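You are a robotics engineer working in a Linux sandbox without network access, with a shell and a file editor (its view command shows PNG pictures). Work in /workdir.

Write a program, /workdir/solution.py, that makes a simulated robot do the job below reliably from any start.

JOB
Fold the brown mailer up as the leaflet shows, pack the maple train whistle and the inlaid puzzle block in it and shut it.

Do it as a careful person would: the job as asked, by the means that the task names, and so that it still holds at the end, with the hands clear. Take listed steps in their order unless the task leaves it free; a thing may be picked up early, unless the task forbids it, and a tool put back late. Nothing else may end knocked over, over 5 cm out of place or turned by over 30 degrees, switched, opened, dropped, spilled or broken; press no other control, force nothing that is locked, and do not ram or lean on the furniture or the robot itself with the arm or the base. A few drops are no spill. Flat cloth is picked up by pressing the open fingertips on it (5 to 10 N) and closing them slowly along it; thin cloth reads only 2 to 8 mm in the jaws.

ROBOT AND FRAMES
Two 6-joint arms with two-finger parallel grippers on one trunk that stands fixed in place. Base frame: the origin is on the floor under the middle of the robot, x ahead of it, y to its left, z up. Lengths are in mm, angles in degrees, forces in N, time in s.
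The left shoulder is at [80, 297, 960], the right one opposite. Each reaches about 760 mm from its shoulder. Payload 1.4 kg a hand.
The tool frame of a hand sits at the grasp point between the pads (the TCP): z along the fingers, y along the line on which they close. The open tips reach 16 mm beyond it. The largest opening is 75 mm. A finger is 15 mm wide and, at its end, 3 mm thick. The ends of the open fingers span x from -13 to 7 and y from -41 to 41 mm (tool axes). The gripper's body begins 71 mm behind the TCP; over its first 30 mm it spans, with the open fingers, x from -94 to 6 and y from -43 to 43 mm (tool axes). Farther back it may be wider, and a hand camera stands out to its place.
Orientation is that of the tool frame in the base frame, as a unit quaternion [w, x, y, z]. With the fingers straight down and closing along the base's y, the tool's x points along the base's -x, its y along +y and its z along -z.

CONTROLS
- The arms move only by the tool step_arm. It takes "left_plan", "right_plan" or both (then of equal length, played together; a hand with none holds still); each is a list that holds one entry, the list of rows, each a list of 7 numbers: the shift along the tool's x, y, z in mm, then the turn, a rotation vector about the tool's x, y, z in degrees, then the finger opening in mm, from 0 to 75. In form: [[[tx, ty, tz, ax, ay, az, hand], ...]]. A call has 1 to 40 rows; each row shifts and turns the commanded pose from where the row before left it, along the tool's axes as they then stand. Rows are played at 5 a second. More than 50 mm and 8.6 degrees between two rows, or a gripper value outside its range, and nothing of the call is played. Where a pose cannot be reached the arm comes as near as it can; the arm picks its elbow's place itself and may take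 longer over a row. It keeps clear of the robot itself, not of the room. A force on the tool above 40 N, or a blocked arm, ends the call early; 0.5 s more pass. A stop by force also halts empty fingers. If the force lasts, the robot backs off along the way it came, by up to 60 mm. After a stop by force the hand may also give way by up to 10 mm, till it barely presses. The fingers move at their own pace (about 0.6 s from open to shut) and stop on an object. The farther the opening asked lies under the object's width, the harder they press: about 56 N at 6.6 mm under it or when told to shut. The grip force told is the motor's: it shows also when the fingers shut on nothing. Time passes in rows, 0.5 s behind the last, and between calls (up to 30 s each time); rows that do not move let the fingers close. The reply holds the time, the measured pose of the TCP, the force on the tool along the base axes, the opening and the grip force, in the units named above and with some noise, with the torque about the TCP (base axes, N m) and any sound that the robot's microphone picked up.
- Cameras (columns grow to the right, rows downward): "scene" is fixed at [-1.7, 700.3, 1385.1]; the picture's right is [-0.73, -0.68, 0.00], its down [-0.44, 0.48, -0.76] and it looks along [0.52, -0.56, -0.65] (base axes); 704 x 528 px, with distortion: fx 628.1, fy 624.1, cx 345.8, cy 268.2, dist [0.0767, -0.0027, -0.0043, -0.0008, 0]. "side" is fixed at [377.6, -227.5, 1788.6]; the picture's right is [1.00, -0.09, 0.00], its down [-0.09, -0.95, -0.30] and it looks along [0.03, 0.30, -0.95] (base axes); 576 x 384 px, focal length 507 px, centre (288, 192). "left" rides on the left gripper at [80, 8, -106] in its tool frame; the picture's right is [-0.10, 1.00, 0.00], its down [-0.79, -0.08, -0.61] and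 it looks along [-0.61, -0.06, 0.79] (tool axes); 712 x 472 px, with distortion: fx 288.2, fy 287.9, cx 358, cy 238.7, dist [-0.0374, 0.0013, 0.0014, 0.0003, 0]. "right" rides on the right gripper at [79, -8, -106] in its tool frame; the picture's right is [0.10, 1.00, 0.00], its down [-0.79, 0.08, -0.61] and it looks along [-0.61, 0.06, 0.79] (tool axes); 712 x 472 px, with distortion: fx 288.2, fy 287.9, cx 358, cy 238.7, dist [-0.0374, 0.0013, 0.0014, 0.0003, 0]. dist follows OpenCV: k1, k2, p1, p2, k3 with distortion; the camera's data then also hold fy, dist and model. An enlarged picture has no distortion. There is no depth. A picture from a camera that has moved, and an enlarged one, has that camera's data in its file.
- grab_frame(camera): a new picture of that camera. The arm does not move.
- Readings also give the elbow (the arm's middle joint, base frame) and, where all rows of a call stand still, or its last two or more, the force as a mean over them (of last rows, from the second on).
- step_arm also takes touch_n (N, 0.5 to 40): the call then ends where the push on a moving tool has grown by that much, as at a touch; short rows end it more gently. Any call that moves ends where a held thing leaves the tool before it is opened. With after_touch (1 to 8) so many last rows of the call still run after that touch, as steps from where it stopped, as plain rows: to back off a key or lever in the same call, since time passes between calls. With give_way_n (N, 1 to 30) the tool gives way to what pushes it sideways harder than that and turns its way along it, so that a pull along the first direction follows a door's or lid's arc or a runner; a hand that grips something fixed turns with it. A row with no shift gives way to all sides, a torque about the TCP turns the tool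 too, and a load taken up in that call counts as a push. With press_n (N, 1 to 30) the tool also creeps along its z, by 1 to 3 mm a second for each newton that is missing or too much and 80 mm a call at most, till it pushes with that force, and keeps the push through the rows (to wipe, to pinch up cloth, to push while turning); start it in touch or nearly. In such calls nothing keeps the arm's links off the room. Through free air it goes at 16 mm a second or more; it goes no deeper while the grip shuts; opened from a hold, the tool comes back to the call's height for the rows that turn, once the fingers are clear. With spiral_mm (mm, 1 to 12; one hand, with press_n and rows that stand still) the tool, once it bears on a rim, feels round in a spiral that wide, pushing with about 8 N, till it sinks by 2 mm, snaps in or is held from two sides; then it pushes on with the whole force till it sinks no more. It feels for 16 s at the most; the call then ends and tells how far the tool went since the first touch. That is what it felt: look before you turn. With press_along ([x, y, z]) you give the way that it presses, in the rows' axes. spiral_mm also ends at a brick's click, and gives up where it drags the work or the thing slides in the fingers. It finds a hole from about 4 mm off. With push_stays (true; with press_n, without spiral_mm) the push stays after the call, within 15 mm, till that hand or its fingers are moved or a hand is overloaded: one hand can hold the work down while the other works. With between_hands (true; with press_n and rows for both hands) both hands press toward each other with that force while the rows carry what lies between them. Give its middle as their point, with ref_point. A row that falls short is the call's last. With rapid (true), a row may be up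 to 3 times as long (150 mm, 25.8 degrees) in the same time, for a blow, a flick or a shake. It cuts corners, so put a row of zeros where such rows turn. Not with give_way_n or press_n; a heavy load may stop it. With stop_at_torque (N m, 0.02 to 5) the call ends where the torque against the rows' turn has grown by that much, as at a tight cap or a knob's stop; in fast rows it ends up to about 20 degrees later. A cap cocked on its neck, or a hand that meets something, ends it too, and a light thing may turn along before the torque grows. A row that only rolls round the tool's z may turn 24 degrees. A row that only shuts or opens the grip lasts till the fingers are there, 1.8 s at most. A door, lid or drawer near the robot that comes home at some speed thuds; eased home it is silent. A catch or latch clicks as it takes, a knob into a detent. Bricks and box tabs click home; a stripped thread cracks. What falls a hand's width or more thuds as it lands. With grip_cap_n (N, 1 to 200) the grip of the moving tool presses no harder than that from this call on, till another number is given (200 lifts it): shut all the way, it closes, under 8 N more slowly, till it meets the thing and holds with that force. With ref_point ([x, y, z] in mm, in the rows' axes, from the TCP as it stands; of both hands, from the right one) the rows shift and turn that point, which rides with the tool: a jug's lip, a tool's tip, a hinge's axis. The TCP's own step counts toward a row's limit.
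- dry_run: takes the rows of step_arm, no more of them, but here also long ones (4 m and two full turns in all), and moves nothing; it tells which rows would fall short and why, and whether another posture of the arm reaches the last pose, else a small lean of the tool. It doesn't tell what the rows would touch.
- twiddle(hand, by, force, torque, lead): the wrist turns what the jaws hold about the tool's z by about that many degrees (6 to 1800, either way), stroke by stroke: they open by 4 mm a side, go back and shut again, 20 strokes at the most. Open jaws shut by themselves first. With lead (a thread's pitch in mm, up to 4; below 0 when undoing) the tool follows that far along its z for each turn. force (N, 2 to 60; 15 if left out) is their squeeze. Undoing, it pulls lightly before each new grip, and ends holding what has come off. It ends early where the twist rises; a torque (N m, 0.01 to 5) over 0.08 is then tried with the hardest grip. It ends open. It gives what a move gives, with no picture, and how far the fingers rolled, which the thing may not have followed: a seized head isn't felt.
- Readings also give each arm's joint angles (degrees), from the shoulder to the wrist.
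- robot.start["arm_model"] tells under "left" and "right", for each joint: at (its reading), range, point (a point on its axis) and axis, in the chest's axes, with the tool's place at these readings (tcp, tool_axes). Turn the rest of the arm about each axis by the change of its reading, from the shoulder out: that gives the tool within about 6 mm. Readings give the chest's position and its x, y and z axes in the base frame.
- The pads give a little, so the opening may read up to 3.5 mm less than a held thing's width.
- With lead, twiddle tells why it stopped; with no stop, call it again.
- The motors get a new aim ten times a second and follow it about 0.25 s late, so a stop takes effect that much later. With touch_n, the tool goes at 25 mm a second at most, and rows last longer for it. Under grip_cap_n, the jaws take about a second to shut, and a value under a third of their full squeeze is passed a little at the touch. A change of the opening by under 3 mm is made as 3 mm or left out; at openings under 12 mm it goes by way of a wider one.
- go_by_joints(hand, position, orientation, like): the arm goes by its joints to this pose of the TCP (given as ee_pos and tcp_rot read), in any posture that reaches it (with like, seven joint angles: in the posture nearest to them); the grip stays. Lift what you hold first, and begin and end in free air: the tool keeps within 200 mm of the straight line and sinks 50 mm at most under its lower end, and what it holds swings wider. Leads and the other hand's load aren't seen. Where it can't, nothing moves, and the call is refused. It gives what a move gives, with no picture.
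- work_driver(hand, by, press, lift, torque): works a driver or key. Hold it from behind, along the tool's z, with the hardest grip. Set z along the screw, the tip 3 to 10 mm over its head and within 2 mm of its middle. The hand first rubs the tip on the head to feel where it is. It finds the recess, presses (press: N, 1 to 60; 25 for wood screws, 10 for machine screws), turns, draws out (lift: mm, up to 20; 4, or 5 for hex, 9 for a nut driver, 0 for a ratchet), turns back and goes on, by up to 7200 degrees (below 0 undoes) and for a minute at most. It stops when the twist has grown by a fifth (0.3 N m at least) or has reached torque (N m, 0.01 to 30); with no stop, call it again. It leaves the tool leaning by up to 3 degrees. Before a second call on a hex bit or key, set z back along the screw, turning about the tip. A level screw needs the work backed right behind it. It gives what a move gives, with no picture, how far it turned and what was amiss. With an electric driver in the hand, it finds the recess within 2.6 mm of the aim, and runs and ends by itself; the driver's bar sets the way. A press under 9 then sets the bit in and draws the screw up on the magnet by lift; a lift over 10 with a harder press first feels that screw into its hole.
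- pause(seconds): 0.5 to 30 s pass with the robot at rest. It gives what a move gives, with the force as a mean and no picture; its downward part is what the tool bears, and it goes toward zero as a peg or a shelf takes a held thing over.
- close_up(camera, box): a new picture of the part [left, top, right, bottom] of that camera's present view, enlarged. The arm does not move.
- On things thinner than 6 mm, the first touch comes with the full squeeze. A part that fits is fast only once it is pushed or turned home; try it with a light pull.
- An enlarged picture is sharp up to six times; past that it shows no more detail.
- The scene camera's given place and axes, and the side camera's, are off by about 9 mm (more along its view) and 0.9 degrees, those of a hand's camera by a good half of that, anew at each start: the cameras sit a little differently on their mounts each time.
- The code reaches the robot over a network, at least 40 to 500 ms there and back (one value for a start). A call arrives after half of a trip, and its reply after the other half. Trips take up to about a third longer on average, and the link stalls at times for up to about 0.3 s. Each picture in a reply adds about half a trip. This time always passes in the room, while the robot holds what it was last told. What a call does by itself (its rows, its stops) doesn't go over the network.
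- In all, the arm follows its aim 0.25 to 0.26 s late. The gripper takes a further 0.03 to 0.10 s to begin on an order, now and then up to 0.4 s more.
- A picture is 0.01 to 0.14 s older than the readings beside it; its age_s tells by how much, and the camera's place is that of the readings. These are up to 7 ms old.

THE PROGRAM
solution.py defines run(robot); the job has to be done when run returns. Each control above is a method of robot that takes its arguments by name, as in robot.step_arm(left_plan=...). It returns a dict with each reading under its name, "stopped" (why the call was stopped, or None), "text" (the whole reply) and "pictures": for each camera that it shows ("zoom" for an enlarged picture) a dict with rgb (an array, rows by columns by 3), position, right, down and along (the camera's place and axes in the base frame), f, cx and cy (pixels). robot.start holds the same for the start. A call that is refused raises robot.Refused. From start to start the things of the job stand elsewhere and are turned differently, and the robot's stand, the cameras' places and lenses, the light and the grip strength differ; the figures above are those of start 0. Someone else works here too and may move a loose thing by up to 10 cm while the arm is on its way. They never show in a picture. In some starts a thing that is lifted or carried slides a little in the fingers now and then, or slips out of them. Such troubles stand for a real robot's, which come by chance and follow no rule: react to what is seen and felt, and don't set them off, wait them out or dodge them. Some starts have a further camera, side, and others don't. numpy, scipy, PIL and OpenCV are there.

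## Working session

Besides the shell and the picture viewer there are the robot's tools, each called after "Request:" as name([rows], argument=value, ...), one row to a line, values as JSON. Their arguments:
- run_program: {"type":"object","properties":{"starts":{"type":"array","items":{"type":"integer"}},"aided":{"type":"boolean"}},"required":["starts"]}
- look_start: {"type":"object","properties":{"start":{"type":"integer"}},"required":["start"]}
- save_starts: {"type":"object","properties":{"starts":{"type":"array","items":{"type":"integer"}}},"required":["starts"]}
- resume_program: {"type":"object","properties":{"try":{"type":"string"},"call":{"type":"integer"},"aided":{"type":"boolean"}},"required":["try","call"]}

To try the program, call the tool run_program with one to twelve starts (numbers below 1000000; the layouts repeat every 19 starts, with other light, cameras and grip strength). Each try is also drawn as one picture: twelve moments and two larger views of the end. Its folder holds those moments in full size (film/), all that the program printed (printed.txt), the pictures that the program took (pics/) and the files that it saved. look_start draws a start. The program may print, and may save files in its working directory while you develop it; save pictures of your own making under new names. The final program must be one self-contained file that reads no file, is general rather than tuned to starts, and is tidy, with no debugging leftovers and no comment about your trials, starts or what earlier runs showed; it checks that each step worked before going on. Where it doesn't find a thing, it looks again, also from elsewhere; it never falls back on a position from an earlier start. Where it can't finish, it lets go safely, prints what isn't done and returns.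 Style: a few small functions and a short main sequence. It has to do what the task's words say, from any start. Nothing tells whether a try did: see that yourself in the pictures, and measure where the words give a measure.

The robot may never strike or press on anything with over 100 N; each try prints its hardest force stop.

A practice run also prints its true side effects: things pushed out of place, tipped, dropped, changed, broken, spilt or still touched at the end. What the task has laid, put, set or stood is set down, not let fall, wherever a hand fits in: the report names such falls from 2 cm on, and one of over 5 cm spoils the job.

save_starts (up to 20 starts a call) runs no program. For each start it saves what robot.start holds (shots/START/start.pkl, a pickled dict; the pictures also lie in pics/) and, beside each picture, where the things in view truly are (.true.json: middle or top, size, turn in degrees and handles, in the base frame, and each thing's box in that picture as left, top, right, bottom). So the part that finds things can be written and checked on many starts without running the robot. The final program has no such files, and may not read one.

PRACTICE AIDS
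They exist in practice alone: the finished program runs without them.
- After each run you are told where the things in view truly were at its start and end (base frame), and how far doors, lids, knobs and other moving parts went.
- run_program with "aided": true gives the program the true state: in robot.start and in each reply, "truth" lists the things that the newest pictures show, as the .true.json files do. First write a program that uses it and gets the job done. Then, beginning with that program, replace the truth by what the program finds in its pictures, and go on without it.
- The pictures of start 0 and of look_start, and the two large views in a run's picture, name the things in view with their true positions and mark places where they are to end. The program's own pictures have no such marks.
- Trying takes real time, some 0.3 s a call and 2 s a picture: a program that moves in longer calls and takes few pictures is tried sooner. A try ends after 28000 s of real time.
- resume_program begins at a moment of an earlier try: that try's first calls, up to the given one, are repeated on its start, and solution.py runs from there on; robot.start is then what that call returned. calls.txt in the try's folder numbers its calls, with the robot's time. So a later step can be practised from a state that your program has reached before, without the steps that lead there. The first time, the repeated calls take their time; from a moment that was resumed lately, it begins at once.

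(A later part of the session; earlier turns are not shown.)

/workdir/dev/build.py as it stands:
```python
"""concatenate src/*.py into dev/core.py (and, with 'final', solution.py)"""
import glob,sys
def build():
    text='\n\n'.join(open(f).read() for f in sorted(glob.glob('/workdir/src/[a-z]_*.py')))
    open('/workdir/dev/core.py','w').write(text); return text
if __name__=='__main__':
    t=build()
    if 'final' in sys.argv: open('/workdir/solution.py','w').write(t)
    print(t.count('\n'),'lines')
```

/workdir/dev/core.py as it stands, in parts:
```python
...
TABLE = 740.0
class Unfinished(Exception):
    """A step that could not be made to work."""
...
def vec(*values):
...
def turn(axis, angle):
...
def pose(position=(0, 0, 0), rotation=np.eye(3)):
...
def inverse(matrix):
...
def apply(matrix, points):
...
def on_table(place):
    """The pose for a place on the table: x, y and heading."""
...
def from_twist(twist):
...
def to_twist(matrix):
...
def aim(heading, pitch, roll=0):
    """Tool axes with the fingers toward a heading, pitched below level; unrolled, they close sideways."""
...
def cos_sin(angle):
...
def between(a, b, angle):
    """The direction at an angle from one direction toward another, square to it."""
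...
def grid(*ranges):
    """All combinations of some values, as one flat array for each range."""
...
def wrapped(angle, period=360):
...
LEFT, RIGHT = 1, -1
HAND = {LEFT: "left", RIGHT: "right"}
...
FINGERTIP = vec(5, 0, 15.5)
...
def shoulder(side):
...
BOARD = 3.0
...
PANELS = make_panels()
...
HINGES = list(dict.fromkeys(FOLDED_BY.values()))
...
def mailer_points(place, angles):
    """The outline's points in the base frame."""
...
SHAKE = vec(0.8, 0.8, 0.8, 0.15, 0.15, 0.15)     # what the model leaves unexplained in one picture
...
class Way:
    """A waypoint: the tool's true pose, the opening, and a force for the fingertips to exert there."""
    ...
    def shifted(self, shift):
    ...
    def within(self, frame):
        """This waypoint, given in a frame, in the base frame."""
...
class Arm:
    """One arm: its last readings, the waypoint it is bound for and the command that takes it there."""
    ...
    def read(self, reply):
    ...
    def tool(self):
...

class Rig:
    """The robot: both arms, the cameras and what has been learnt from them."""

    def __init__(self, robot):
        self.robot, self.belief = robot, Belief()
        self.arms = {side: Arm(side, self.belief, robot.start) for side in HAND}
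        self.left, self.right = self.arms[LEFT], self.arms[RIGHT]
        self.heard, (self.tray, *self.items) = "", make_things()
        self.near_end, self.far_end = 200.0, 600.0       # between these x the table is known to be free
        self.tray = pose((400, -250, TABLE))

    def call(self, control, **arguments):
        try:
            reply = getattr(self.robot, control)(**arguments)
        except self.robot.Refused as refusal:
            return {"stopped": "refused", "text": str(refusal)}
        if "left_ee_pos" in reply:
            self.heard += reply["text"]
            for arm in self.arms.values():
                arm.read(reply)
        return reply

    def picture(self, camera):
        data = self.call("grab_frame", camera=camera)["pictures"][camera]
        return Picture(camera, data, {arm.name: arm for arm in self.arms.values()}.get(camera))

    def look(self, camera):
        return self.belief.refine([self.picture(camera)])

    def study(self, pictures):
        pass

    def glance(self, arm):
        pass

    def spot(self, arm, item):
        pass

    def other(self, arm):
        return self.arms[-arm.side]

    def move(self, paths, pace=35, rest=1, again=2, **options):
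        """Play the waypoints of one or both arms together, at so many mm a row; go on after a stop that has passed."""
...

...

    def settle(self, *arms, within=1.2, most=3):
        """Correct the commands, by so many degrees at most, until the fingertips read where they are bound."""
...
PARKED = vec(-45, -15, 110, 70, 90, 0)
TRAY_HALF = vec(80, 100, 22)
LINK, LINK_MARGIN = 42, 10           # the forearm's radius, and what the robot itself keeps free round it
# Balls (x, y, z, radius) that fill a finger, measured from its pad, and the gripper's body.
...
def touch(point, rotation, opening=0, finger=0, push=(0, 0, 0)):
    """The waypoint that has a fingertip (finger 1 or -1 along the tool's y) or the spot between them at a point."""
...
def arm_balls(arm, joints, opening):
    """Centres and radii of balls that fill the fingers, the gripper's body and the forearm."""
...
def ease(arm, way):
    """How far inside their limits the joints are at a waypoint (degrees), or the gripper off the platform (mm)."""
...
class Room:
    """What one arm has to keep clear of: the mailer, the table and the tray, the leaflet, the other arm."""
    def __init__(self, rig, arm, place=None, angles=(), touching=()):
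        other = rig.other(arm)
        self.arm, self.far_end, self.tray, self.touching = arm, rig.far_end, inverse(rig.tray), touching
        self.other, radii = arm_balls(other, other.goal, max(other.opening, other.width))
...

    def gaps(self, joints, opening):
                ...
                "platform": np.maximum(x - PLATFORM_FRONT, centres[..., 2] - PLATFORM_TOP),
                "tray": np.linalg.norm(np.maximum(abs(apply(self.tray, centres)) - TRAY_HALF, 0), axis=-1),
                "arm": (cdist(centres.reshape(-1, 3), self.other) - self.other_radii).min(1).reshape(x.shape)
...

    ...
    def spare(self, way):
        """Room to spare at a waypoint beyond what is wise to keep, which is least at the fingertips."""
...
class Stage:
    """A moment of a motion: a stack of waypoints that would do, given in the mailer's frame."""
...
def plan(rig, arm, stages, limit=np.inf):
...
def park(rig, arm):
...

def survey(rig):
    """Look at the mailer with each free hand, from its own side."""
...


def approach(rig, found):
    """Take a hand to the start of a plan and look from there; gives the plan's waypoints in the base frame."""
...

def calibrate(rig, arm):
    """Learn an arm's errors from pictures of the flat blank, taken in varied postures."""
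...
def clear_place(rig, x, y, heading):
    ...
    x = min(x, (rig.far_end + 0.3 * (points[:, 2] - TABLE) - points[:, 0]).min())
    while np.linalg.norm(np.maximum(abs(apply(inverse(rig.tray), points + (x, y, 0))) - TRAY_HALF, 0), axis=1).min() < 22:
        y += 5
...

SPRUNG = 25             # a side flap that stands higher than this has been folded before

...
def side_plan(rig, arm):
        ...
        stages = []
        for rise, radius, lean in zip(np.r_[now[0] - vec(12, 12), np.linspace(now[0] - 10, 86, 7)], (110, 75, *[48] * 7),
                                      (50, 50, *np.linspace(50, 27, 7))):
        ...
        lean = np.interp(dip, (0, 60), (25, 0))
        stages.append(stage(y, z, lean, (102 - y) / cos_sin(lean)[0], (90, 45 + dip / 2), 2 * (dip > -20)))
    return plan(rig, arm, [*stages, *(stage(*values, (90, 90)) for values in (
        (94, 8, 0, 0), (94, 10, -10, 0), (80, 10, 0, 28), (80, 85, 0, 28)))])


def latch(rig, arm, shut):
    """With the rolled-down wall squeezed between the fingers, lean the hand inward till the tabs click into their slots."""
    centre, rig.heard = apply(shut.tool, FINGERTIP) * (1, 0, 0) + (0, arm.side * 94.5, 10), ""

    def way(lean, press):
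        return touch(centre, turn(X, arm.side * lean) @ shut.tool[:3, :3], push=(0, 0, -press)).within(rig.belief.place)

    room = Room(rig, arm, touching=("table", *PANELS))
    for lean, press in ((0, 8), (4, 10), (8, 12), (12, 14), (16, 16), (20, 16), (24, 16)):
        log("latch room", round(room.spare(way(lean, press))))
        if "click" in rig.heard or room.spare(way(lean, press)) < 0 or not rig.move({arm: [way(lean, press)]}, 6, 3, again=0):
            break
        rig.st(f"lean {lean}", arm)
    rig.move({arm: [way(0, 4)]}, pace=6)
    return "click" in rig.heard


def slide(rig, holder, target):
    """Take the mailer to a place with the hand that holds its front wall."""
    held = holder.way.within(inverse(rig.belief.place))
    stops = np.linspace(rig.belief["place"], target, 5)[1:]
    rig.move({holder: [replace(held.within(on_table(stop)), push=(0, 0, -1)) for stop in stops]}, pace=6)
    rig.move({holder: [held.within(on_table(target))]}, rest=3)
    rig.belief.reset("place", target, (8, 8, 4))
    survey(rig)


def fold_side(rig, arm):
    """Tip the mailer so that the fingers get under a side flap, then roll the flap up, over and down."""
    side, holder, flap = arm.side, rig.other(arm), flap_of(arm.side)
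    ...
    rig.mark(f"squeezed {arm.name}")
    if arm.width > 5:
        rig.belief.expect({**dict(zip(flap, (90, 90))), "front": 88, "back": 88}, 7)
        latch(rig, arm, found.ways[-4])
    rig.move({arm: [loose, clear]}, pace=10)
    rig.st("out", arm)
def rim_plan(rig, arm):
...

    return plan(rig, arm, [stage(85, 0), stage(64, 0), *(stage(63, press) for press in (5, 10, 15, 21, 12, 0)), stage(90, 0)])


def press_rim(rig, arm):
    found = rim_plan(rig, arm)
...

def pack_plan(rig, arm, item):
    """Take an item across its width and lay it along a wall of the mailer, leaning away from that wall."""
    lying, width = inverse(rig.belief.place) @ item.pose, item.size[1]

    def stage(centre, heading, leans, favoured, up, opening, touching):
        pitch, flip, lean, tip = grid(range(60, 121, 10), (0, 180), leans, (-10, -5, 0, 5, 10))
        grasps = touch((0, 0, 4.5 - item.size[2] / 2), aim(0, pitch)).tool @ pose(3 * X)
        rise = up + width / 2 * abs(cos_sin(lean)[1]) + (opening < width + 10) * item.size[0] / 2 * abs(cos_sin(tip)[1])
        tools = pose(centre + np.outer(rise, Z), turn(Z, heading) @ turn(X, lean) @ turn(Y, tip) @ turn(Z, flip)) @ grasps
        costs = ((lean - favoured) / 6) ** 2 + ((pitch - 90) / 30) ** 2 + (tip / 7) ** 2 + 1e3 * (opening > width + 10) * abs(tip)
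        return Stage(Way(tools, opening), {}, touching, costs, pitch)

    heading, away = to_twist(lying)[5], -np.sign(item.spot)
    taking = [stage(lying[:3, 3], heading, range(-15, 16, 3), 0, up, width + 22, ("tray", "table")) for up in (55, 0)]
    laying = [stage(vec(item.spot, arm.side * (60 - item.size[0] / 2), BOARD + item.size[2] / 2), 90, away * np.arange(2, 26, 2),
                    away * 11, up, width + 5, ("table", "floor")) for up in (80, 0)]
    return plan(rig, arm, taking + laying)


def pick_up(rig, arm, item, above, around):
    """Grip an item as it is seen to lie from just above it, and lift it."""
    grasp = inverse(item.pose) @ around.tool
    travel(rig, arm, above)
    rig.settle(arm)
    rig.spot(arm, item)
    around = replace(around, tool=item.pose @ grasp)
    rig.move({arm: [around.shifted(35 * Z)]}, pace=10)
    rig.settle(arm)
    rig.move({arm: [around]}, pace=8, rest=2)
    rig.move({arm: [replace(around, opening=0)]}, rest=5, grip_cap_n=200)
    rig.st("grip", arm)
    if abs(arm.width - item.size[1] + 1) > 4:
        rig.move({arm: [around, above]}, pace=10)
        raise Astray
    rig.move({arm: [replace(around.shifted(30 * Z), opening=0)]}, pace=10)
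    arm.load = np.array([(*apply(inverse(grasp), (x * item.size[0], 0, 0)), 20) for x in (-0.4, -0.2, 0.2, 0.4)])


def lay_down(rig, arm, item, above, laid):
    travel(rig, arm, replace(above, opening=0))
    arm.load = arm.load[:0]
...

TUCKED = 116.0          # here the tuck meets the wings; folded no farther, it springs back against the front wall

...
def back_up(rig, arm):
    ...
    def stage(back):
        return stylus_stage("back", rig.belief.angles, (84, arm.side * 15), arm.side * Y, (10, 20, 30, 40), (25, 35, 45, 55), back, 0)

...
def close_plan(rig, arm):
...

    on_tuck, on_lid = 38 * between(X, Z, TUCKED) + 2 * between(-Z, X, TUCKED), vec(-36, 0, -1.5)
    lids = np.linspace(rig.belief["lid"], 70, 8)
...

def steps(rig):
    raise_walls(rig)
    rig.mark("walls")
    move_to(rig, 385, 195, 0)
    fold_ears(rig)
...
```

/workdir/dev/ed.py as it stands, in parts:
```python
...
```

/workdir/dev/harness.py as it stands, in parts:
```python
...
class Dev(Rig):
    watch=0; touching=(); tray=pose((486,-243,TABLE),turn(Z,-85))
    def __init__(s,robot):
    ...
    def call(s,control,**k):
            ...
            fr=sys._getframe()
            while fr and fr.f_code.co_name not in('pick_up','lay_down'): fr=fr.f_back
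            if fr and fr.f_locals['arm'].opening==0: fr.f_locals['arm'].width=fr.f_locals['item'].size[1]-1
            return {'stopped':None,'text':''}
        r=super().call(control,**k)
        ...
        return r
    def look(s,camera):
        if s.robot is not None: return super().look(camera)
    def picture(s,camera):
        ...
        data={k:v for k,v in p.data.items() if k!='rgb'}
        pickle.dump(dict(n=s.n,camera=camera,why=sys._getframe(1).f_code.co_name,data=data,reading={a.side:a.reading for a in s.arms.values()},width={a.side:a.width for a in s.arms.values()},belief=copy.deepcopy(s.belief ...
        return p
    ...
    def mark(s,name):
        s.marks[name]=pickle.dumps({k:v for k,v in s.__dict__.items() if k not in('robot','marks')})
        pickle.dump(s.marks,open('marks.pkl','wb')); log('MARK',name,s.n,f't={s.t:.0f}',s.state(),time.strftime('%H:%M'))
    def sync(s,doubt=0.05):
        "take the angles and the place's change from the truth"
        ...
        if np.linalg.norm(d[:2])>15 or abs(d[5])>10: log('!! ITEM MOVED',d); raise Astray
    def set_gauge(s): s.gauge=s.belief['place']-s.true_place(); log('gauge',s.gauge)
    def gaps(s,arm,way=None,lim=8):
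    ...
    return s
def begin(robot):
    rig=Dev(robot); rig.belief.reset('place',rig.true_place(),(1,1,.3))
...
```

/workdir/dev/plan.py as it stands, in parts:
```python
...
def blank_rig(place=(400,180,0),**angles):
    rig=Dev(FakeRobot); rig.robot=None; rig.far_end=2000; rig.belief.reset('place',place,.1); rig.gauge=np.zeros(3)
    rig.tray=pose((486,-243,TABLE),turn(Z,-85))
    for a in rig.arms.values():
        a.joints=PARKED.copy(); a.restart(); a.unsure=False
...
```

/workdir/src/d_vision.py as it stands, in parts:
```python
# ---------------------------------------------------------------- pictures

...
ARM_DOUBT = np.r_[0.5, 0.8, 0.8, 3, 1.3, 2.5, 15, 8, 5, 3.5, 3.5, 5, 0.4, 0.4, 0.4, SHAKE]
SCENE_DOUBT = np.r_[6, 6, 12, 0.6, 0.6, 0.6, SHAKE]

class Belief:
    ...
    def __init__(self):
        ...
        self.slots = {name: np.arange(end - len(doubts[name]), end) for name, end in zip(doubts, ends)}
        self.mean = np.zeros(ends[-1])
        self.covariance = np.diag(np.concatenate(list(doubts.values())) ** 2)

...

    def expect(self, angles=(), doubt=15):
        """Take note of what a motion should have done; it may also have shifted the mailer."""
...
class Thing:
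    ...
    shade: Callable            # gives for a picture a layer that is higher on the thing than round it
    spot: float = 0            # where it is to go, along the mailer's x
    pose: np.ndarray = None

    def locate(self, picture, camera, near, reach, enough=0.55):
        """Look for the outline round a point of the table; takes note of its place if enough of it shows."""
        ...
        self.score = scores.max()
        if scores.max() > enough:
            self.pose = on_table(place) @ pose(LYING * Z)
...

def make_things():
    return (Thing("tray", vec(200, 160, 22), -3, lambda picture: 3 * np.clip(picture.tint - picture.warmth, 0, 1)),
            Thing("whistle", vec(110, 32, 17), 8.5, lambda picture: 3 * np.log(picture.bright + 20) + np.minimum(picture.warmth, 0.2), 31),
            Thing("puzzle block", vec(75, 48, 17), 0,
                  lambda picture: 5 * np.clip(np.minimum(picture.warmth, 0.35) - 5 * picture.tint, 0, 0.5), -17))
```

```bash
cd /workdir/dev; cat > /tmp/e1.py <<'EOF'
from ed import *
# ---- vision
sub('d','''    spot: float = 0            # where it is to go, along the mailer's x
    pose: np.ndarray = None
''','''    enough: float              # the share of its outline that has to show
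    spot: float = 0            # where it is to go, along the mailer's x
    pose: np.ndarray = None
''')
sub('d','def locate(self, picture, camera, near, reach, enough=0.55):','def locate(self, picture, camera, near, reach):')
sub('d','scores.max() > enough','scores.max() > self.enough',0)
cut('d','def make_things',None,'''def make_things():
    def teal(picture):
        return 3 * np.clip(picture.tint - picture.warmth, 0, 1)

    def pale(picture):
        return 3 * np.log(picture.bright + 20) + np.minimum(picture.warmth, 0.2)

    def ruddy(picture):
        return 5 * np.clip(np.minimum(picture.warmth, 0.35) - 5 * picture.tint, 0, 0.5)

    return (Thing("tray", vec(200, 160, 22), -3, teal, 0.4), Thing("whistle", vec(110, 32, 17), 8.5, pale, 0.55, 31),
            Thing("puzzle block", vec(75, 48, 17), 0, ruddy, 0.4, -17))
''')
sub('d','''        self.mean = np.zeros(ends[-1])
''','''        self.mean, self.free = np.zeros(ends[-1]), []      # the creases that may have moved between two looks
''')
sub('d','''    def expect(self''','''    def slacken(self, place, creases):
        self.loosen("place", place)
        for hinge in self.free:
            self.loosen(hinge, creases)

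    def fix(self, angles):
        """Take note that some creases can move no more."""
        for hinge, angle in angles.items():
            self.reset(hinge, angle, 0.05)
        self.free = [hinge for hinge in self.free if hinge not in angles]

    def adopt(self, other):
        self.mean, self.covariance = other.mean, other.covariance

    def expect(self''')
sub('d','SCENE_DOUBT =','ARM_DRIFT = np.r_[0.05, 0.1, 0.1, 0.2, 0.2, 0.2, np.zeros(15)]       # from one posture to the next\nSCENE_DOUBT =')
# ---- rig
cut('e','class Rig:','    def other(self','''class Rig:
    """The robot: both arms, the cameras and what has been learnt from them."""

    def __init__(self, robot):
        self.robot, self.belief, self.clicks = robot, Belief(), 0
        self.arms = {side: Arm(side, self.belief, robot.start) for side in HAND}
        self.left, self.right = self.arms[LEFT], self.arms[RIGHT]
        self.tray, *self.items = make_things()
        self.near_end, self.far_end = 200.0, 600.0       # between these x the table is known to be free

    def call(self, control, **arguments):
        try:
            reply = getattr(self.robot, control)(**arguments)
        except self.robot.Refused as refusal:
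            return {"stopped": "refused", "text": str(refusal)}
        if "left_ee_pos" in reply:
            self.clicks += reply["text"].count("click")
            for arm in self.arms.values():
                arm.read(reply)
        return reply

    def picture(self, camera):
        """A new picture, in which what the arms and their loads hide is marked."""
        holder = {arm.name: arm for arm in self.arms.values()}.get(camera)
        picture = Picture(camera, self.call("grab_frame", camera=camera)["pictures"][camera], holder)
        self.belief.reset(camera, 0 * SHAKE, SHAKE)
        back = inverse(self.belief.camera(picture))
        for arm in self.arms.values():
            centres, radii = arm_balls(arm, arm.joints, arm.width)
            if arm is holder:
                centres, radii = apply(arm.tool, arm.load[:, :3]), arm.load[:, 3]
            picture.block(apply(back, centres), radii)
        return picture

    def learn(self, picture, reach=0, swing=0, step=4):
        """Fit the flat blank to a picture, and with it the camera's errors; tells whether the blank was made out."""
        guess = deepcopy(self.belief)
        guess.seek([picture], reach, swing, step)
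        guess.refine([picture], self.belief, 8 + min(reach / 4, 20))
        found, seen = guess.support([picture])
        log(f"learn {picture.camera} {found:.0f}/{seen:.0f}")
        if found > max(0.45 * seen, 30):
            self.belief.adopt(guess)
        return found > max(0.45 * seen, 30)

    def study(self, pictures):
        """Make out the mailer's place and creases, nearby or else farther off; tells whether that has succeeded."""
        self.belief.slacken((3, 3, 1), 2)
        guess, found, seen = self.belief.attempt(pictures, 20, 8, 4)
        if found < 0.45 * seen:
            guess, found, seen = max((guess, found, seen), self.belief.attempt(pictures, 112, 32, 8), key=lambda each: each[1])
        self.fit = found, seen
        if found > 0.33 * seen:
            self.belief.adopt(guess)
        return found > 0.33 * seen

    def glance(self, arm):
        """Correct the estimate from where a hand is, just before it touches the mailer."""
        picture = self.picture(arm.name)
        self.belief.loosen(arm.name, ARM_DRIFT)
        self.belief.slacken((0.5, 0.5, 0.2), 1)
        guess = deepcopy(self.belief)
        guess.refine([picture], self.belief, 8)
        found, seen = guess.support([picture])
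        self.fit = found, seen
        if found < 0.3 * seen - 20:
            raise Astray
        if found > max(0.3 * seen, 15):
            self.belief.adopt(guess)

    def spot(self, picture, thing, near, reach):
        return thing.locate(picture, self.belief.camera(picture), near, reach)

''')
# ---- moves
sub('f','TRAY_HALF = vec(80, 100, 22)\n','')
sub('f','self.arm, self.far_end, self.tray, self.touching = arm, rig.far_end, inverse(rig.tray), touching','self.arm, self.far_end, self.tray, self.touching = arm, rig.far_end, rig.tray, touching')
sub('f','''"tray": np.linalg.norm(np.maximum(abs(apply(self.tray, centres)) - TRAY_HALF, 0), axis=-1),''','''"tray": self.tray.distance(centres),''')
sub('d','''    def locate(self''','''    def distance(self, points):
        if self.pose is None:
            return points[..., 2] - TABLE
        return np.linalg.norm(np.maximum(abs(apply(inverse(self.pose), points)) - self.size / 2, 0), axis=-1)

    def locate(self''')
sub('g','while np.linalg.norm(np.maximum(abs(apply(inverse(rig.tray), points + (x, y, 0))) - TRAY_HALF, 0), axis=1).min() < 22:','while rig.tray.distance(points + (x, y, 0)).min() < 22:')
cut('f','def survey(rig)','def approach','''def look_down(rig, arm, x, y, distance):
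    """A picture of a spot of the table, from about straight above it."""
    bearing = np.degrees(np.arctan2(y - shoulder(arm.side)[1], x - shoulder(arm.side)[0]))
    target = apply(inverse(rig.belief.place), (x, y, TABLE))
    travel(rig, arm, lookout(rig, arm, target, bearing - rig.belief["place"][2], 78, distance))
    return rig.picture(arm.name)


def survey(rig):
    """Look at the mailer with each free hand from its own side, and from elsewhere if it is not made out."""
    free = [arm for arm in rig.arms.values() if not arm.holds]
    for arm in free:
        park(rig, arm)
    for heading, pitch, distance in ((45, 66, 350), (10, 70, 420), (80, 66, 420)):
        pictures = []
        for arm in free:
            travel(rig, arm, lookout(rig, arm, vec(15, 15 * arm.side, 45), -heading * arm.side, pitch, distance))
            pictures.append(rig.picture(arm.name))
            park(rig, arm)
        if rig.study([*pictures, rig.picture("scene")]):
            if rig.right in free:
                rig.spot(pictures[-1], rig.tray, rig.tray.pose[:3, 3], 100)
            return
    raise Unfinished("the mailer cannot be made out")


def find(rig, thing, *likely):
    """Look for a thing from above: first at some likely places, then all over the table."""
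    for x, y, *_ in (*likely, *zip(*grid((440, 300, 560), (-230, 0, 230, -400, 400))[:2])):
        arm = rig.right if y < 100 else rig.left
        park(rig, rig.other(arm))
        if rig.spot(look_down(rig, arm, x, y, 200 + thing.size[0]), thing, (x, y), 50 + thing.size[0]):
            return
    raise Unfinished(f"the {thing.name} is not to be seen")


''')
cut('f','def calibrate(rig','# ------','''def find_blank(rig):
    """Find the flat blank, from more than one place if need be; gives the picture that showed it."""
    for arm, x, y in ((rig.left, 400, 170), (rig.right, 420, 0), (rig.left, 420, 350), (rig.right, 420, -250)):
        rig.belief.reset("place", (x, y, 0), (200, 200, 60))
        picture = look_down(rig, arm, x, y, 400)
        park(rig, arm)
        if rig.learn(picture, 220, 90, 10):
            xs = mailer_points(rig.belief.place, rig.belief.angles)[:, 0]
            rig.far_end = xs.max()
            return picture
    raise Unfinished("the mailer's blank is not to be seen")


def calibrate(rig, arm):
    """Learn an arm's errors from pictures of the flat blank, taken in varied postures; tells whether enough showed it."""
    target, learnt = apply(rig.belief.place, (20, 50 * arm.side, 0)), 0
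    bearing = np.degrees(np.arctan2(*(target - shoulder(arm.side))[1::-1]))
    for swerve, pitch, roll, distance in ((0, 85, 0, 300), (-40, 70, -75, 240), (50, 60, -50, 230),
                                          (0, 60, 0, 220), (-50, 60, 50, 230), (40, 70, 75, 240)):
        ways = [viewpoint(target, distance + farther, aim(bearing + swerve * share, pitch, roll))
                for share in (1, 0.6, 0.3, 0) for farther in (0, 40, 80)]
        ways = [way for way in ways if ease(arm, way) > 3]
        if ways:
            travel(rig, arm, ways[0])
            learnt += rig.learn(rig.picture(arm.name), 64 if learnt < 2 else 24, 8)
    park(rig, arm)
    return learnt > 2


def get_bearings(rig):
    """Find the blank and learn the errors of arms and cameras from it; start again if it has been moved meanwhile."""
    for arm in rig.arms.values():
        park(rig, arm)
    for _ in range(4):
        rig.belief.adopt(Belief())
        overview = find_blank(rig)
        if calibrate(rig, rig.right) and calibrate(rig, rig.left) and rig.learn(overview):
            break
    else:
        raise Unfinished("the pictures of the blank do not agree")
    rig.learn(rig.picture("scene"), 48, 4)
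    xs = mailer_points(rig.belief.place, rig.belief.angles)[:, 0]
    rig.near_end, rig.far_end, rig.belief.free = xs.min(), xs.max() + 5, HINGES
    find(rig, rig.tray)
    park(rig, rig.right)


''')
# ---- sides
cut('h','def latch(rig','def slide(','''def latch(rig, arm, shut):
    """With the rolled-down wall squeezed between the fingers, lean the hand inward till the tabs click into their slots."""
    along, before = apply(shut.tool, FINGERTIP)[0], rig.clicks

    def way(lean, press, height=12, opening=0):
        rotation = turn(X, arm.side * lean) @ shut.tool[:3, :3]
        return touch((along, arm.side * 94.5, height), rotation, opening, 0, (0, 0, -press)).within(rig.belief.place)

    def is_low():
        return apply(arm.tool, FINGERTIP)[2] < TABLE + 8

    room = Room(rig, arm, touching=("table", *PANELS))
    for again in (False, True):
        if again:                                # fingertips that rest on the floor cannot press the wall down
            rig.move({arm: [way(0, 0, 12, 16), way(0, 0, 23, 16)]}, pace=4, rest=2)
            rig.move({arm: [way(0, 0, 21)]}, rest=4)
            rig.st("regrip", arm)
        for lean, press in ((0, 8), (4, 10), (8, 12), (12, 14), (16, 16), (20, 16), (24, 16)):
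            log("latch room", round(room.spare(way(lean, press))))
            if rig.clicks > before + 1 or room.spare(way(lean, press)) < 0 or not rig.move({arm: [way(lean, press)]}, 6, 3, again=0):
                break
            rig.st(f"lean {lean}", arm)
        done = rig.clicks > before + 1 or not is_low()
        rig.move({arm: [way(0, 4)]}, pace=6)
        if done:
            return


''')
sub('h','(94, 8, 0, 0), (94, 10, -10, 0), (80, 10, 0, 28)','(94, 12, 0, 0), (94, 12, -10, 0), (80, 12, 0, 28)')
sub('h','np.linspace(now[0] - 10, 86, 7)','np.linspace(now[0] - 10, 95, 7)')
sub('h','''        stages.append(stage(y, z, lean, (102 - y) / cos_sin(lean)[0],''','''        stages.append(stage(y, z, lean, (102 - 6 * (now[0] > SPRUNG) - y) / cos_sin(lean)[0],''')
sub('h','''    if arm.width > 5:
        rig.belief.expect({**dict(zip(flap, (90, 90))), "front": 88, "back": 88}, 7)
''','''    rig.belief.expect({**dict(zip(flap, (90, 90))), "front": 88, "back": 88}, 7)
    if 5 < arm.width < 16:
''')
cut('h','def press_rim(rig',None,'''def press_rims(rig):
    for arm in (rig.right, rig.left):
        if rig.clicks < TABS:
            found = rim_plan(rig, arm)
            log("rim", np.round(found.spares), found.cost)
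            rig.move({arm: approach(rig, found)[1:]}, pace=3, rest=3)
            rig.st("rim", arm)
            park(rig, arm)
    rig.belief.expect()


def fold_sides(rig):
    for arm in (rig.left, rig.right):
        outer, inner, _ = flap_of(arm.side)
        insist(rig, f"the {arm.name} side wall does not stay folded", lambda: rig.belief[outer] > 80, fold_side, arm)
        rig.belief.fix({inner: 90, **{ear_of(wall, arm.side): 90 for wall in OUTWARD}})
        rig.mark(f"side {arm.name}")
    let_go(rig, rig.left)
    survey(rig)
    move_to(rig, 380, 65, -30)
    rig.mark("turned")
    insist(rig, "the side walls' tabs have not all clicked home", lambda: rig.clicks >= TABS, press_rims)
    rig.belief.fix(dict.fromkeys(("front", "back", "left outer", "right outer"), 90))
''')
sub('h','*(stage(63, press) for press in (5, 10, 15, 21, 12, 0))','*(stage(63, press) for press in (*range(2, 22, 2), 21, 21, 21, 21, 14, 7, 0))')
sub('h','SPRUNG = 25 ','TABS = 4                # each clicks as it drops into its slot\nSPRUNG = 25 ')
# ---- pack
cut('i','def pack_plan',None,'''def pack_plan(rig, arm, item):
    """Take an item across its width and lay it along a wall of the mailer, leaning away from that wall."""
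    lying, width = inverse(rig.belief.place) @ item.pose, item.size[1]

    def stage(centre, heading, leans, favoured, up, opening, touching):
        pitch, flip, lean, tip = grid(range(60, 121, 10), (0, 180), leans, (-10, -5, 0, 5, 10))
        grasps = touch((0, 0, 2.5 - item.size[2] / 2), aim(0, pitch)).tool @ pose(3 * X)
        rise = up + width / 2 * abs(cos_sin(lean)[1]) + (opening < width + 10) * item.size[0] / 2 * abs(cos_sin(tip)[1])
        tools = pose(centre + np.outer(rise, Z), turn(Z, heading) @ turn(X, lean) @ turn(Y, tip) @ turn(Z, flip)) @ grasps
        costs = ((lean - favoured) / 6) ** 2 + ((pitch - 90) / 30) ** 2 + (tip / 7) ** 2 + 1e3 * (opening > width + 10) * abs(tip)
        return Stage(Way(tools, opening, (0, 0, -1.5 * (up == 0))), {}, touching, costs, pitch)

    heading, away = to_twist(lying)[5], -np.sign(item.spot)
    taking = [stage(lying[:3, 3], heading, range(-15, 16, 3), 0, up, width + 22, ("tray", "table")) for up in (55, 0)]
    laying = [stage(vec(item.spot, arm.side * (60 - item.size[0] / 2), BOARD + item.size[2] / 2), 90, away * np.arange(2, 26, 2),
                    away * 11, up, width + 5, ("table", "floor")) for up in (80, 0)]
    return plan(rig, arm, taking + laying)


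def pick_up(rig, arm, item, above, around):
    """Grip an item as it is seen to lie from just above it, and lift it; gives the waypoint at which it was taken."""
    lying = item.pose
    travel(rig, arm, above)
    rig.settle(arm)
    if not rig.spot(rig.picture(arm.name), item, lying[:3, 3], 30):
        raise Astray
    change = to_twist(inverse(lying) @ item.pose)
    change[5] = wrapped(change[5], 180)
    log("item", change, item.score)
    if np.linalg.norm(change) > 30:
        raise Astray
    around = around.within(lying @ from_twist(change) @ inverse(lying))
    rig.move({arm: [around.shifted(28 * Z)]}, pace=10)
    rig.settle(arm)
    rig.move({arm: [around]}, pace=6, rest=2)
    rig.st("around", arm)
    if apply(arm.tool, FINGERTIP)[2] < apply(around.tool, FINGERTIP)[2] + 9:
        rig.move({arm: [replace(around, opening=0)]}, rest=5, grip_cap_n=200)
    rig.st("grip", arm)
    if abs(arm.width - item.size[1] + 1) > 4:
        rig.move({arm: [around, around.shifted(55 * Z)]}, pace=10)
        raise Astray
    rig.move({arm: [replace(around.shifted(30 * Z), opening=0)]}, pace=10)
    held = inverse(around.tool) @ item.pose
    arm.load = np.array([(*apply(held, (x * item.size[0], 0, 0)), 20) for x in (-0.4, -0.2, 0.2, 0.4)])
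    return around


def set_down(rig, arm, laid):
    """Lower the held item till it rests, and draw the opened fingers off it."""
    arm.load = arm.load[:0]
    rig.move({arm: [replace(way, opening=0) for way in (laid.shifted(55 * Z), laid.shifted(10 * Z), laid)]}, pace=8, rest=3)
    rig.st("laid", arm)
    rig.move({arm: [laid.shifted(0 * Z)]}, rest=4)
    rig.move({arm: [laid.shifted(-25 * laid.tool[:3, 2]), laid.shifted(80 * Z)]}, pace=8)


def pack(rig, item):
    """Put an item into the mailer; if the mailer turns out to have moved, put the item back."""
    find(rig, item, *[each.pose[:3, 3] for each in (item, rig.tray) if each.pose is not None])
    if is_packed(rig, item):
        return
    found = min((pack_plan(rig, arm, item) for arm in rig.arms.values()), key=lambda each: each.cost)
    log("pack", found.arm.name, np.round(found.spares), found.cost)
    if found.cost > 300:
        raise Unfinished(f"the {item.name} is out of reach")
    arm, (above, around, over, laid) = found.arm, found.ways
    park(rig, rig.other(arm))
    taken = pick_up(rig, arm, item, above.within(rig.belief.place), around.within(rig.belief.place))
    try:
        approach(rig, replace(found, ways=[replace(over, opening=0)]))
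    except (Astray, Unfinished):
        travel(rig, arm, replace(taken.shifted(55 * Z), opening=0))
        set_down(rig, arm, taken)
        raise
    set_down(rig, arm, laid.within(rig.belief.place))
    rig.spot(rig.picture(arm.name), item, apply(rig.belief.place, item.spot * X), 50)
    rig.belief.expect()


def is_packed(rig, item):
    return item.pose is not None and (abs(apply(inverse(rig.belief.place), item.pose[:3, 3])[:2]) < (48, 70)).all()
''')
# ---- lid
sub('j','''TUCKED = 116.0 ''','''BENT = 35               # a flap that stands at more than this has been folded
CAGE = 39.0             # the opening at which the fingertips keep the tuck folded while they ride on its corner
TUCKED = 116.0 ''')
sub('j','(84, arm.side * 15)','(104, arm.side * 15)')
cut('j','''    on_tuck, on_lid =''',None,'''    def riding(lid, lag):
        radius = ((CAGE + 2) * cos_sin(lag)[0] - 2.9) / cos_sin(TUCKED)[1]
        return stage(lid, lag, CAGE, radius * between(X, Z, TUCKED) + 2 * between(-Z, X, TUCKED), 1, 2, np.interp(lid, (0, 40), (6, 8)))

    lids, on_lid = np.linspace(rig.belief["lid"], 72, 8), vec(-36, 0, -1.5)
    return plan(rig, arm, [*rolling_stages(rig, "tuck", tilt, flip, along, 38, 210, TUCKED),
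                           *map(riding, lids, np.interp(lids, (0, 30, 72), (0, 22, 42))),
                           stage(74, 66, 50, on_lid, -1, 2), stage(80, 80, 50, on_lid, -1, 3),
                           stage(90, 90, 50, on_lid, -1, 12), stage(90, 90, 50, on_lid, -1, 0, up=60)])


def close_lid(rig, arm):
    found, holder = close_plan(rig, arm), rig.other(arm)
    log("close", np.round(found.spares), found.cost)
    ways = approach(rig, found)
    roll(rig, arm, ways[1:9])
    rig.move({arm: [ways[9]], holder: [replace(holder.way, push=(0, 0, 0))]}, pace=8, rest=3)
    rig.st("vee", arm, holder)
    unroll(rig, holder)
    away = back_up(rig, holder)
    behind = holder.way
    for way in ways[10:]:
        rig.move({arm: [way], holder: [replace(behind, push=way.push * (-0.6, -0.6, 0))]}, pace=8, rest=2)
        rig.st("close", arm, holder)
    rig.move({holder: [away]}, pace=15)
    rig.belief.expect({"lid": 90, "tuck": 90})


def steadied(rig, arm, step, *arguments):
    """The next move toward a step of one hand's, for which the other hand has to hold the lid."""
    holder = rig.other(arm)
    if not holder.holds and rig.belief[f"{holder.name} wing"] < BENT:
        pinch(rig, clamp_plan(rig, holder))
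    elif not holder.holds:
        flatten(rig, holder)
    elif arm.holds and arm.width > 4:
        unroll(rig, arm)
    elif arm.holds:
        let_go(rig, arm, back=85)
    else:
        step(rig, arm, *arguments)


def shut_lid(rig):
    for arm, name, farthest in ((rig.left, "left wing", 120), (rig.right, "right wing", 120), (rig.right, "tuck", 82)):
        insist(rig, f"the lid's {name} does not stay bent", lambda: rig.belief[name] > BENT, steadied, arm, bend, name, farthest, tries=7)
    rig.mark("wings")
    insist(rig, "the lid is not shut", lambda: rig.belief["lid"] > 84, steadied, rig.left, close_lid, tries=3)
''')
sub('m','def steps(rig):\n','def steps(rig):\n    get_bearings(rig)\n    rig.mark("begun")\n')
EOF
python3 - < /tmp/e1.py; python3 build.py; cat ../solution.py; cat t27.py; grep -h -B1 -A1 'click' ../runs/062_start38/log.txt | cut -c1-150
```

```text
1921 lines
import sys; sys.path.insert(0,'/workdir/dev')
from plan import *
def run(robot):
    rig=begin(robot); rig.mark('begun')
    try: steps(rig); say('DONE',rig.state())
    except Unfinished as e: say('UNFINISHED',e,rig.state())
    except Astray: say('ASTRAY',rig.state())
"""dry run of the whole job on a layout"""
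from plan import *
import json,core,time
def dry(s):
    rig=blank_rig(LAY[s]); T={}
    for f in glob.glob(f'/workdir/shots/{s}/pics/*.true.json'):
        for t in json.load(open(f))['things']: rig.truth[t['name']]=t
    rig.sync_items(); rig.truth={}; a,b=(it.pose for it in rig.items); rig.tray=on_table((*(a+b)[:2,3]/2,to_twist(a)[5]-3))
    xs=apply(rig.belief.place,SAMPLE_POINT)[:,0]; rig.near_end,rig.far_end=xs.min(),xs.max()+5
    os.makedirs(f'/tmp/dry/{s}',exist_ok=True); os.chdir(f'/tmp/dry/{s}'); open('log.txt','w'); t=time.time()
    try: (raise_walls if os.environ.get('W') else steps)(rig)
    except Unfinished as e: log('UNFINISHED',e)
    print(s,round(time.time()-t),'s',rig.n,'calls',flush=True)
for s in sys.argv[1:]: dry(int(s))
latch room 27
   >> 334 heard: click, click
[334] lean 16 l[-1.9 90.1  6.7] F[-4 15 24] w14/56 F=88 B=84 LO=90 LT=81 LI=100 Lf=90 Lb=90 Rf=96 Rb=91 | [392. 193.  -1.] z741 t0
--
[461] rim r[  0.1 -95.7  65.1] F[ 0 -1  1] w50/0 F=88 B=89 RO=90 RT=77 RI=102 Rf=90 Rb=90 | [385.  57. -25.] z741 t0
   >> 462 heard: click, click
[462] rim r[ -0.5 -95.2  63.4] F[0 1 7] w50/0 F=89 B=89 RO=90 RT=81 RI=98 Rf=90 Rb=90 | [385.  57. -25.] z741 t0
```

```bash
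cd /workdir/dev; cp harness.py harness_ctx9.py; cat > /tmp/e1.py <<'EOF'
from ed import *
cut('d','def make_things',None,'''def teal(picture):
    return 3 * np.clip(picture.tint - picture.warmth, 0, 1)


def pale(picture):
    return 3 * np.log(picture.bright + 20) + np.minimum(picture.warmth, 0.2)


def ruddy(picture):
    return 5 * np.clip(np.minimum(picture.warmth, 0.35) - 5 * picture.tint, 0, 0.5)


def make_things():
    return (Thing("tray", vec(200, 160, 22), -3, teal, 0.4), Thing("whistle", vec(110, 32, 17), 8.5, pale, 0.55, 31),
            Thing("puzzle block", vec(75, 48, 17), 0, ruddy, 0.4, -17))
''')
sub('e','''        if "left_ee_pos" in reply:
            self.clicks += reply["text"].count("click")
''','''        self.clicks += reply["text"].count("click")
        if "left_ee_pos" in reply:
''')
sub('f','''    for heading, pitch, distance in ((45, 66, 350), (10, 70, 420), (80, 66, 420)):
''','''    if not free:
        return
    for heading, pitch, distance in ((45, 66, 350), (10, 70, 420), (80, 66, 420)):
''')
sub('j','''    found, holder = close_plan(rig, arm), rig.other(arm)
''','''    rig.mark("close")
    found, holder = close_plan(rig, arm), rig.other(arm)
''')
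sub('i','[laid.shifted(0 * Z)]','[replace(laid, push=(0, 0, 0))]')
H='dev/harness.py'
sub(H,"    watch=0; touching=(); tray=pose((486,-243,TABLE),turn(Z,-85))","    watch=0; touching=(); gauge=np.zeros(3); fit=(0,0)")
cut(H,"    def look(s,camera)","    def picture(s")
sub(H,"belief=copy.deepcopy(s.belief)","load={a.side:a.load for a in s.arms.values()},belief=copy.deepcopy(s.belief)")
sub(H,"in('pick_up','lay_down'): fr=fr.f_back\n            if fr and fr.f_locals['arm'].opening==0:","in('pack',): fr=fr.f_back\n            if fr and 'arm' in fr.f_locals and fr.f_locals['arm'].opening==0:")
sub(H,"            return {'stopped':None,'text':''}","            if any(fr.name in('latch','press_rims') for fr in traceback.extract_stack()): s.clicks+=.4\n            return {'stopped':None,'text':''}")
sub(H,"        s.marks[name]=pickle","        if name=='begun' and s.truth: s.set_gauge()\n        s.marks[name]=pickle")
cut(H,"    def sync(s","    def set_gauge",'''    def believed(s):
        a=s.belief.angles; return ' '.join(f'{SHORT[k]}={a[k]:.0f}' for k in s.belief.free if abs(a[k])>3.5)+f" | {s.belief['place'].round()}"
    def wrong(s,lim=6):
        if 'brown mailer' not in s.truth: return ''
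        a=tied(s.true_angles()); e=s.belief['place']-s.true_place()-s.gauge
        return (f'!! off {e} ' if abs(e).max()>4 else '')+' '.join(f"?{SHORT[k]}={s.belief[k]:.0f}/{a[k]:.0f}" for k in HINGES if abs(s.belief[k]-a[k])>lim)
    def sync_items(s):
        for it,n in zip(s.items,('maple train whistle','inlaid puzzle block')):
            t=s.truth.get(n)
            if t: it.pose=pose(vec(*t['centre']),turn(Z,t['yaw']))
    def study(s,pictures):
        if s.robot is None:
            for k in HINGES: s.belief.reset(k,s.belief[k],.05)
            return True
        ok=super().study(pictures); log(f'[{s.n}] t={s.t:.0f}','seen' if ok else '!! UNSEEN',f'{s.fit[0]/max(s.fit[1],1):.2f}',s.believed(),s.wrong()); return ok
    def learn(s,*a):
        return s.robot is None or super().learn(*a)
    def glance(s,arm):
        if s.robot is None: return
        before=s.tip(arm)
        try: super().glance(arm)
        except Astray: log(f'[{s.n}] !! ASTRAY glance',s.fit[0].round(),s.fit[1].round(),s.wrong()); raise
        log(f'[{s.n}] glance {s.fit[0]:.0f}/{s.fit[1]:.0f}',s.tip(arm)-before,s.wrong())
    def spot(s,picture,thing,near,reach):
        if s.robot is None:
            thing.score=1
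            if sys._getframe(1).f_code.co_name=='pack': thing.pose=pose(near)
            return True
        before=thing.pose; ok=super().spot(picture,thing,near,reach)
        if thing is not s.tray or before is None or np.linalg.norm(before[:2,3]-thing.pose[:2,3])>15:
            log(f'[{s.n}] spot',thing.name,f'{thing.score:.2f}',*((thing.pose[:2,3],round(to_twist(thing.pose)[5])) if ok else ('!! not seen',)))
        return ok
''')
cut(H,"def begin(robot)",None,'''def guarded(rig,*steps):
    try:
        for step in steps: step(rig)
        say('DONE',rig.state() or rig.believed())
    except Unfinished as e: say('UNFINISHED',e,rig.state() or rig.believed())
    except Astray: say('ASTRAY',rig.state())
''')
sub('dev/plan.py',"    rig.tray=pose((486,-243,TABLE),turn(Z,-85))\n","    rig.tray.pose=pose((486,-243,TABLE+11),turn(Z,5))\n")
sub('dev/t27.py',"rig.tray=on_table((*(a+b)[:2,3]/2,to_twist(a)[5]-3))","rig.tray.pose=on_table((*(a+b)[:2,3]/2,to_twist(a)[5]+87))@pose(11*Z); core.get_bearings=lambda rig:None")
open('solution.py','w').write('''import sys; sys.path.insert(0,'/workdir/dev')
from plan import *
def run(robot):
    guarded(Dev(robot),steps)
''')
EOF
python3 - < /tmp/e1.py; python3 build.py; (python3 t27.py 6 15 & python3 t27.py 0 3; wait) 2>&1 | tail -20; grep -h '^pack\|UNFIN\|!!' /tmp/dry/{0,3,6,15}/log.txt | cut -c1-150
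```

```text
1927 lines
0 45 s 388 calls
6 47 s 389 calls
3 44 s 388 calls
15 43 s 389 calls
!! reach 79 (-1, 9, 'left', [-18.0, 66.0, 66.0, 88.0, 67.0, 94.0])
!! reach 81 (-1, 0, 'left', [-18.0, 66.0, 66.0, 88.0, 67.0, 94.0])
pack right [3. 3. 0. 0.] 16.30898885941154
pack right [16. 14.  2. -4.] 12.278123047310862
!! reach 80 (-3, 9, 'left', [-20.0, 67.0, 64.0, 90.0, 69.0, 93.0])
!! reach 82 (-3, 0, 'left', [-20.0, 67.0, 64.0, 90.0, 69.0, 93.0])
!! reach 84 (-3, 0, 'left', [-24.0, 66.0, 62.0, 90.0, 56.0, 27.0])
pack right [32. 13.  0.  0.] 8.753557148465527
pack right [ 8. 14.  5. -3.] 6.930847745666867
!! reach 80 (-1, 9, 'left', [-18.0, 66.0, 66.0, 88.0, 67.0, 94.0])
!! reach 82 (-1, 0, 'left', [-18.0, 66.0, 66.0, 88.0, 67.0, 94.0])
pack right [1. 1. 0. 0.] 13.418048876617686
pack right [ 3. 10.  2. -4.] 13.629317771512149
!! reach 80 (-1, 9, 'left', [-18.0, 66.0, 66.0, 88.0, 67.0, 94.0])
!! reach 82 (-1, 0, 'left', [-18.0, 66.0, 66.0, 88.0, 67.0, 94.0])
pack right [38. 13.  0.  0.] 24.315617299742506
pack right [ 0.  0.  1. -2.] 17.11926996620157
```

```bash
cd /workdir; cat > solution.py <<'EOF'
import sys; sys.path.insert(0,'/workdir/dev')
from plan import *
def run(robot):
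    guarded(Dev(robot),get_bearings,lambda rig:(rig.mark('begun'),survey(rig),log(rig.belief['left'],rig.belief['right'],rig.belief['scene'],rig.near_end,rig.far_end)))
EOF
```

```text
(no output)
```

Request:
run_program(starts=[43,45], aided=true)

```text
start 43: the program ran to its end; ended at 148 s after 42 calls; force stops 0; side effects: none; picture: runs/063_start43/film.png
truly, at the start (base frame, mm): brown mailer middle [389.0, 175.0, 741.0], turned -127.0 degrees; maple train whistle middle [487.0, -255.0, 752.0], turned -12.0 degrees; brown mailer inside top [392.0, 173.0, 743.0], turned -127.0 degrees; inlaid puzzle block middle [510.0, -171.0, 752.0], turned -19.0 degrees; brown mailer front wall middle [319.0, 228.0, 741.0], turned to 0.0 degrees (shut 90.0, open 0.0); brown mailer back wall middle [460.0, 122.0, 741.0], turned to -0.0 degrees (shut 90.0, open 0.0); brown mailer left outer wall middle [466.0, 277.0, 741.0], turned to -0.0 degrees (shut 90.0, open 0.0); brown mailer left front ear middle [392.0, 324.0, 741.0], turned to -0.0 degrees (shut 90.0, open 0.0); brown mailer left wall top middle [486.0, 303.0, 741.0], turned to 0.0 degrees (shut 90.0, open 0.0); brown mailer right outer wall middle [312.0, 73.0, 741.0], turned to -0.0 degrees (shut 90.0, open 0.0); brown mailer left back ear middle [532.0, 219.0, 741.0], turned to 0.0 degrees (shut 90.0, open 0.0); brown mailer right front ear middle [246.0, 131.0, 741.0], turned to -0.0 degrees (shut 90.0, open 0.0); brown mailer right back ear middle [385.0, 26.0, 741.0], turned to 0.0 degrees (shut 90.0, open 0.0); brown mailer left inner wall middle [506.0, 329.0, 741.0], turned to 0.0 degrees (shut 90.0, open 0.0); brown mailer right wall top middle [292.0, 47.0, 741.0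], turned to 0.0 degrees (shut 90.0, open 0.0); brown mailer lid middle [529.0, 69.0, 741.0], turned to -0.0 degrees (shut 90.0, open 0.0)
truly, at the end (base frame, mm): brown mailer middle [389.0, 175.0, 741.0], turned -127.0 degrees; maple train whistle middle [487.0, -255.0, 752.0], turned -12.0 degrees; brown mailer inside top [392.0, 173.0, 743.0], turned -127.0 degrees; inlaid puzzle block middle [510.0, -171.0, 752.0], turned -19.0 degrees; brown mailer left front ear middle [392.0, 324.0, 741.0], turned to -0.0 degrees (shut 90.0, open 0.0); brown mailer front wall middle [319.0, 228.0, 741.0], turned to 0.0 degrees (shut 90.0, open 0.0); brown mailer left outer wall middle [466.0, 277.0, 741.0], turned to -0.0 degrees (shut 90.0, open 0.0); brown mailer left wall top middle [486.0, 303.0, 741.0], turned to 0.0 degrees (shut 90.0, open 0.0); brown mailer left inner wall middle [506.0, 329.0, 741.0], turned to 0.0 degrees (shut 90.0, open 0.0); brown mailer right front ear middle [246.0, 131.0, 741.0], turned to -0.0 degrees (shut 90.0, open 0.0); order tray middle [499.0, -212.0, 746.0], turned -15.0 degrees
truly, parts that move: brown mailer front wall turns from 90 (shut) to 0 (open) degrees: 0 at the start, 0 to 0 on the way, 0 at the end; brown mailer back wall turns from 90 (shut) to 0 (open) degrees: -0 at the start, -0 to -0 on the way, -0 at the end; brown mailer left outer wall turns from 90 (shut) to 0 (open) degrees: -0 at the start, -0 to -0 on the way, -0 at the end; brown mailer left front ear turns from 90 (shut) to 0 (open) degrees: -0 at the start, -0 to -0 on the way, -0 at the end; brown mailer left wall top turns from 90 (shut) to 0 (open) degrees: 0 at the start, 0 to 0 on the way, 0 at the end; brown mailer right outer wall turns from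 90 (shut) to 0 (open) degrees: -0 at the start, -0 to -0 on the way, -0 at the end; brown mailer left back ear turns from 90 (shut) to 0 (open) degrees: 0 at the start, 0 to 0 on the way, 0 at the end; brown mailer right front ear turns from 90 (shut) to 0 (open) degrees: -0 at the start, -0 to -0 on the way, -0 at the end
DONE  | [389. 175. -37.] z741 t0

start 45: the program ran to its end; ended at 174 s after 58 calls; force stops 0; side effects: none; picture: runs/063_start45/film.png
truly, at the start (base frame, mm): brown mailer middle [264.0, 111.0, 741.0], turned -87.0 degrees; maple train whistle middle [251.0, -220.0, 752.0], turned -139.0 degrees; brown mailer inside top [268.0, 112.0, 743.0], turned -87.0 degrees; inlaid puzzle block middle [305.0, -288.0, 752.0], turned -146.0 degrees; brown mailer back wall middle [352.0, 115.0, 741.0], turned to -0.0 degrees (shut 90.0, open 0.0); order tray middle [279.0, -255.0, 746.0], turned -142.0 degrees; brown mailer right back ear middle [356.0, -6.0, 741.0], turned to 0.0 degrees (shut 90.0, open 0.0); brown mailer lid middle [439.0, 119.0, 741.0], turned to -0.0 degrees (shut 90.0, open 0.0); brown mailer right outer wall middle [269.0, -16.0, 741.0], turned to -0.0 degrees (shut 90.0, open 0.0); brown mailer right inner wall middle [272.0, -81.0, 741.0], turned to 0.0 degrees (shut 90.0, open 0.0); brown mailer left back ear middle [345.0, 236.0, 741.0], turned to 0.0 degrees (shut 90.0, open 0.0); brown mailer front wall middle [175.0, 107.0, 741.0], turned to 0.0 degrees (shut 90.0, open 0.0); brown mailer left outer wall middle [258.0, 239.0, 741.0], turned to -0.0 degrees (shut 90.0, open 0.0); brown mailer right lid wing middle [445.0, 11.0, 741.0], turned to 0.0 degrees (shut 90.0, open 0.0); brown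 mailer right wall top middle [271.0, -49.0, 741.0], turned to 0.0 degrees (shut 90.0, open 0.0); brown mailer left lid wing middle [435.0, 228.0, 741.0], turned to 0.0 degrees (shut 90.0, open 0.0)
truly, at the end (base frame, mm): brown mailer middle [264.0, 111.0, 741.0], turned -87.0 degrees; maple train whistle middle [251.0, -220.0, 752.0], turned -139.0 degrees; brown mailer inside top [268.0, 112.0, 743.0], turned -87.0 degrees; inlaid puzzle block middle [305.0, -288.0, 752.0], turned -146.0 degrees; brown mailer left inner wall middle [255.0, 304.0, 741.0], turned to 0.0 degrees (shut 90.0, open 0.0); brown mailer left wall top middle [256.0, 272.0, 741.0], turned to 0.0 degrees (shut 90.0, open 0.0); order tray middle [279.0, -255.0, 746.0], turned -142.0 degrees; brown mailer left outer wall middle [258.0, 239.0, 741.0], turned to -0.0 degrees (shut 90.0, open 0.0); brown mailer left front ear middle [171.0, 228.0, 741.0], turned to -0.0 degrees (shut 90.0, open 0.0); brown mailer left back ear middle [345.0, 236.0, 741.0], turned to 0.0 degrees (shut 90.0, open 0.0); brown mailer left lid wing middle [435.0, 228.0, 741.0], turned to 0.0 degrees (shut 90.0, open 0.0); brown mailer front wall middle [175.0, 107.0, 741.0], turned to 0.0 degrees (shut 90.0, open 0.0)
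truly, parts that move: brown mailer back wall turns from 90 (shut) to 0 (open) degrees: -0 at the start, -0 to -0 on the way, -0 at the end; brown mailer right back ear turns from 90 (shut) to 0 (open) degrees: 0 at the start, 0 to 0 on the way, 0 at the end; brown mailer lid turns from 90 (shut) to 0 (open) degrees: -0 at the start, -0 to -0 on the way, -0 at the end; brown mailer right outer wall turns from 90 (shut) to 0 (open) degrees: -0 at the start, -0 to -0 on the way, -0 at the end; brown mailer right inner wall turns from 90 (shut) to 0 (open) degrees: 0 at the start, 0 to 0 on the way, 0 at the end; brown mailer left back ear turns from 90 (shut) to 0 (open) degrees: 0 at the start, 0 to 0 on the way, 0 at the end; brown mailer front wall turns from 90 (shut) to 0 (open) degrees: 0 at the start, 0 to 0 on the way, 0 at the end; brown mailer left outer wall turns from 90 (shut) to 0 (open) degrees: -0 at the start, -0 to -0 on the way, -0 at the end
DONE  | [264. 111.   3.] z741 t0
```

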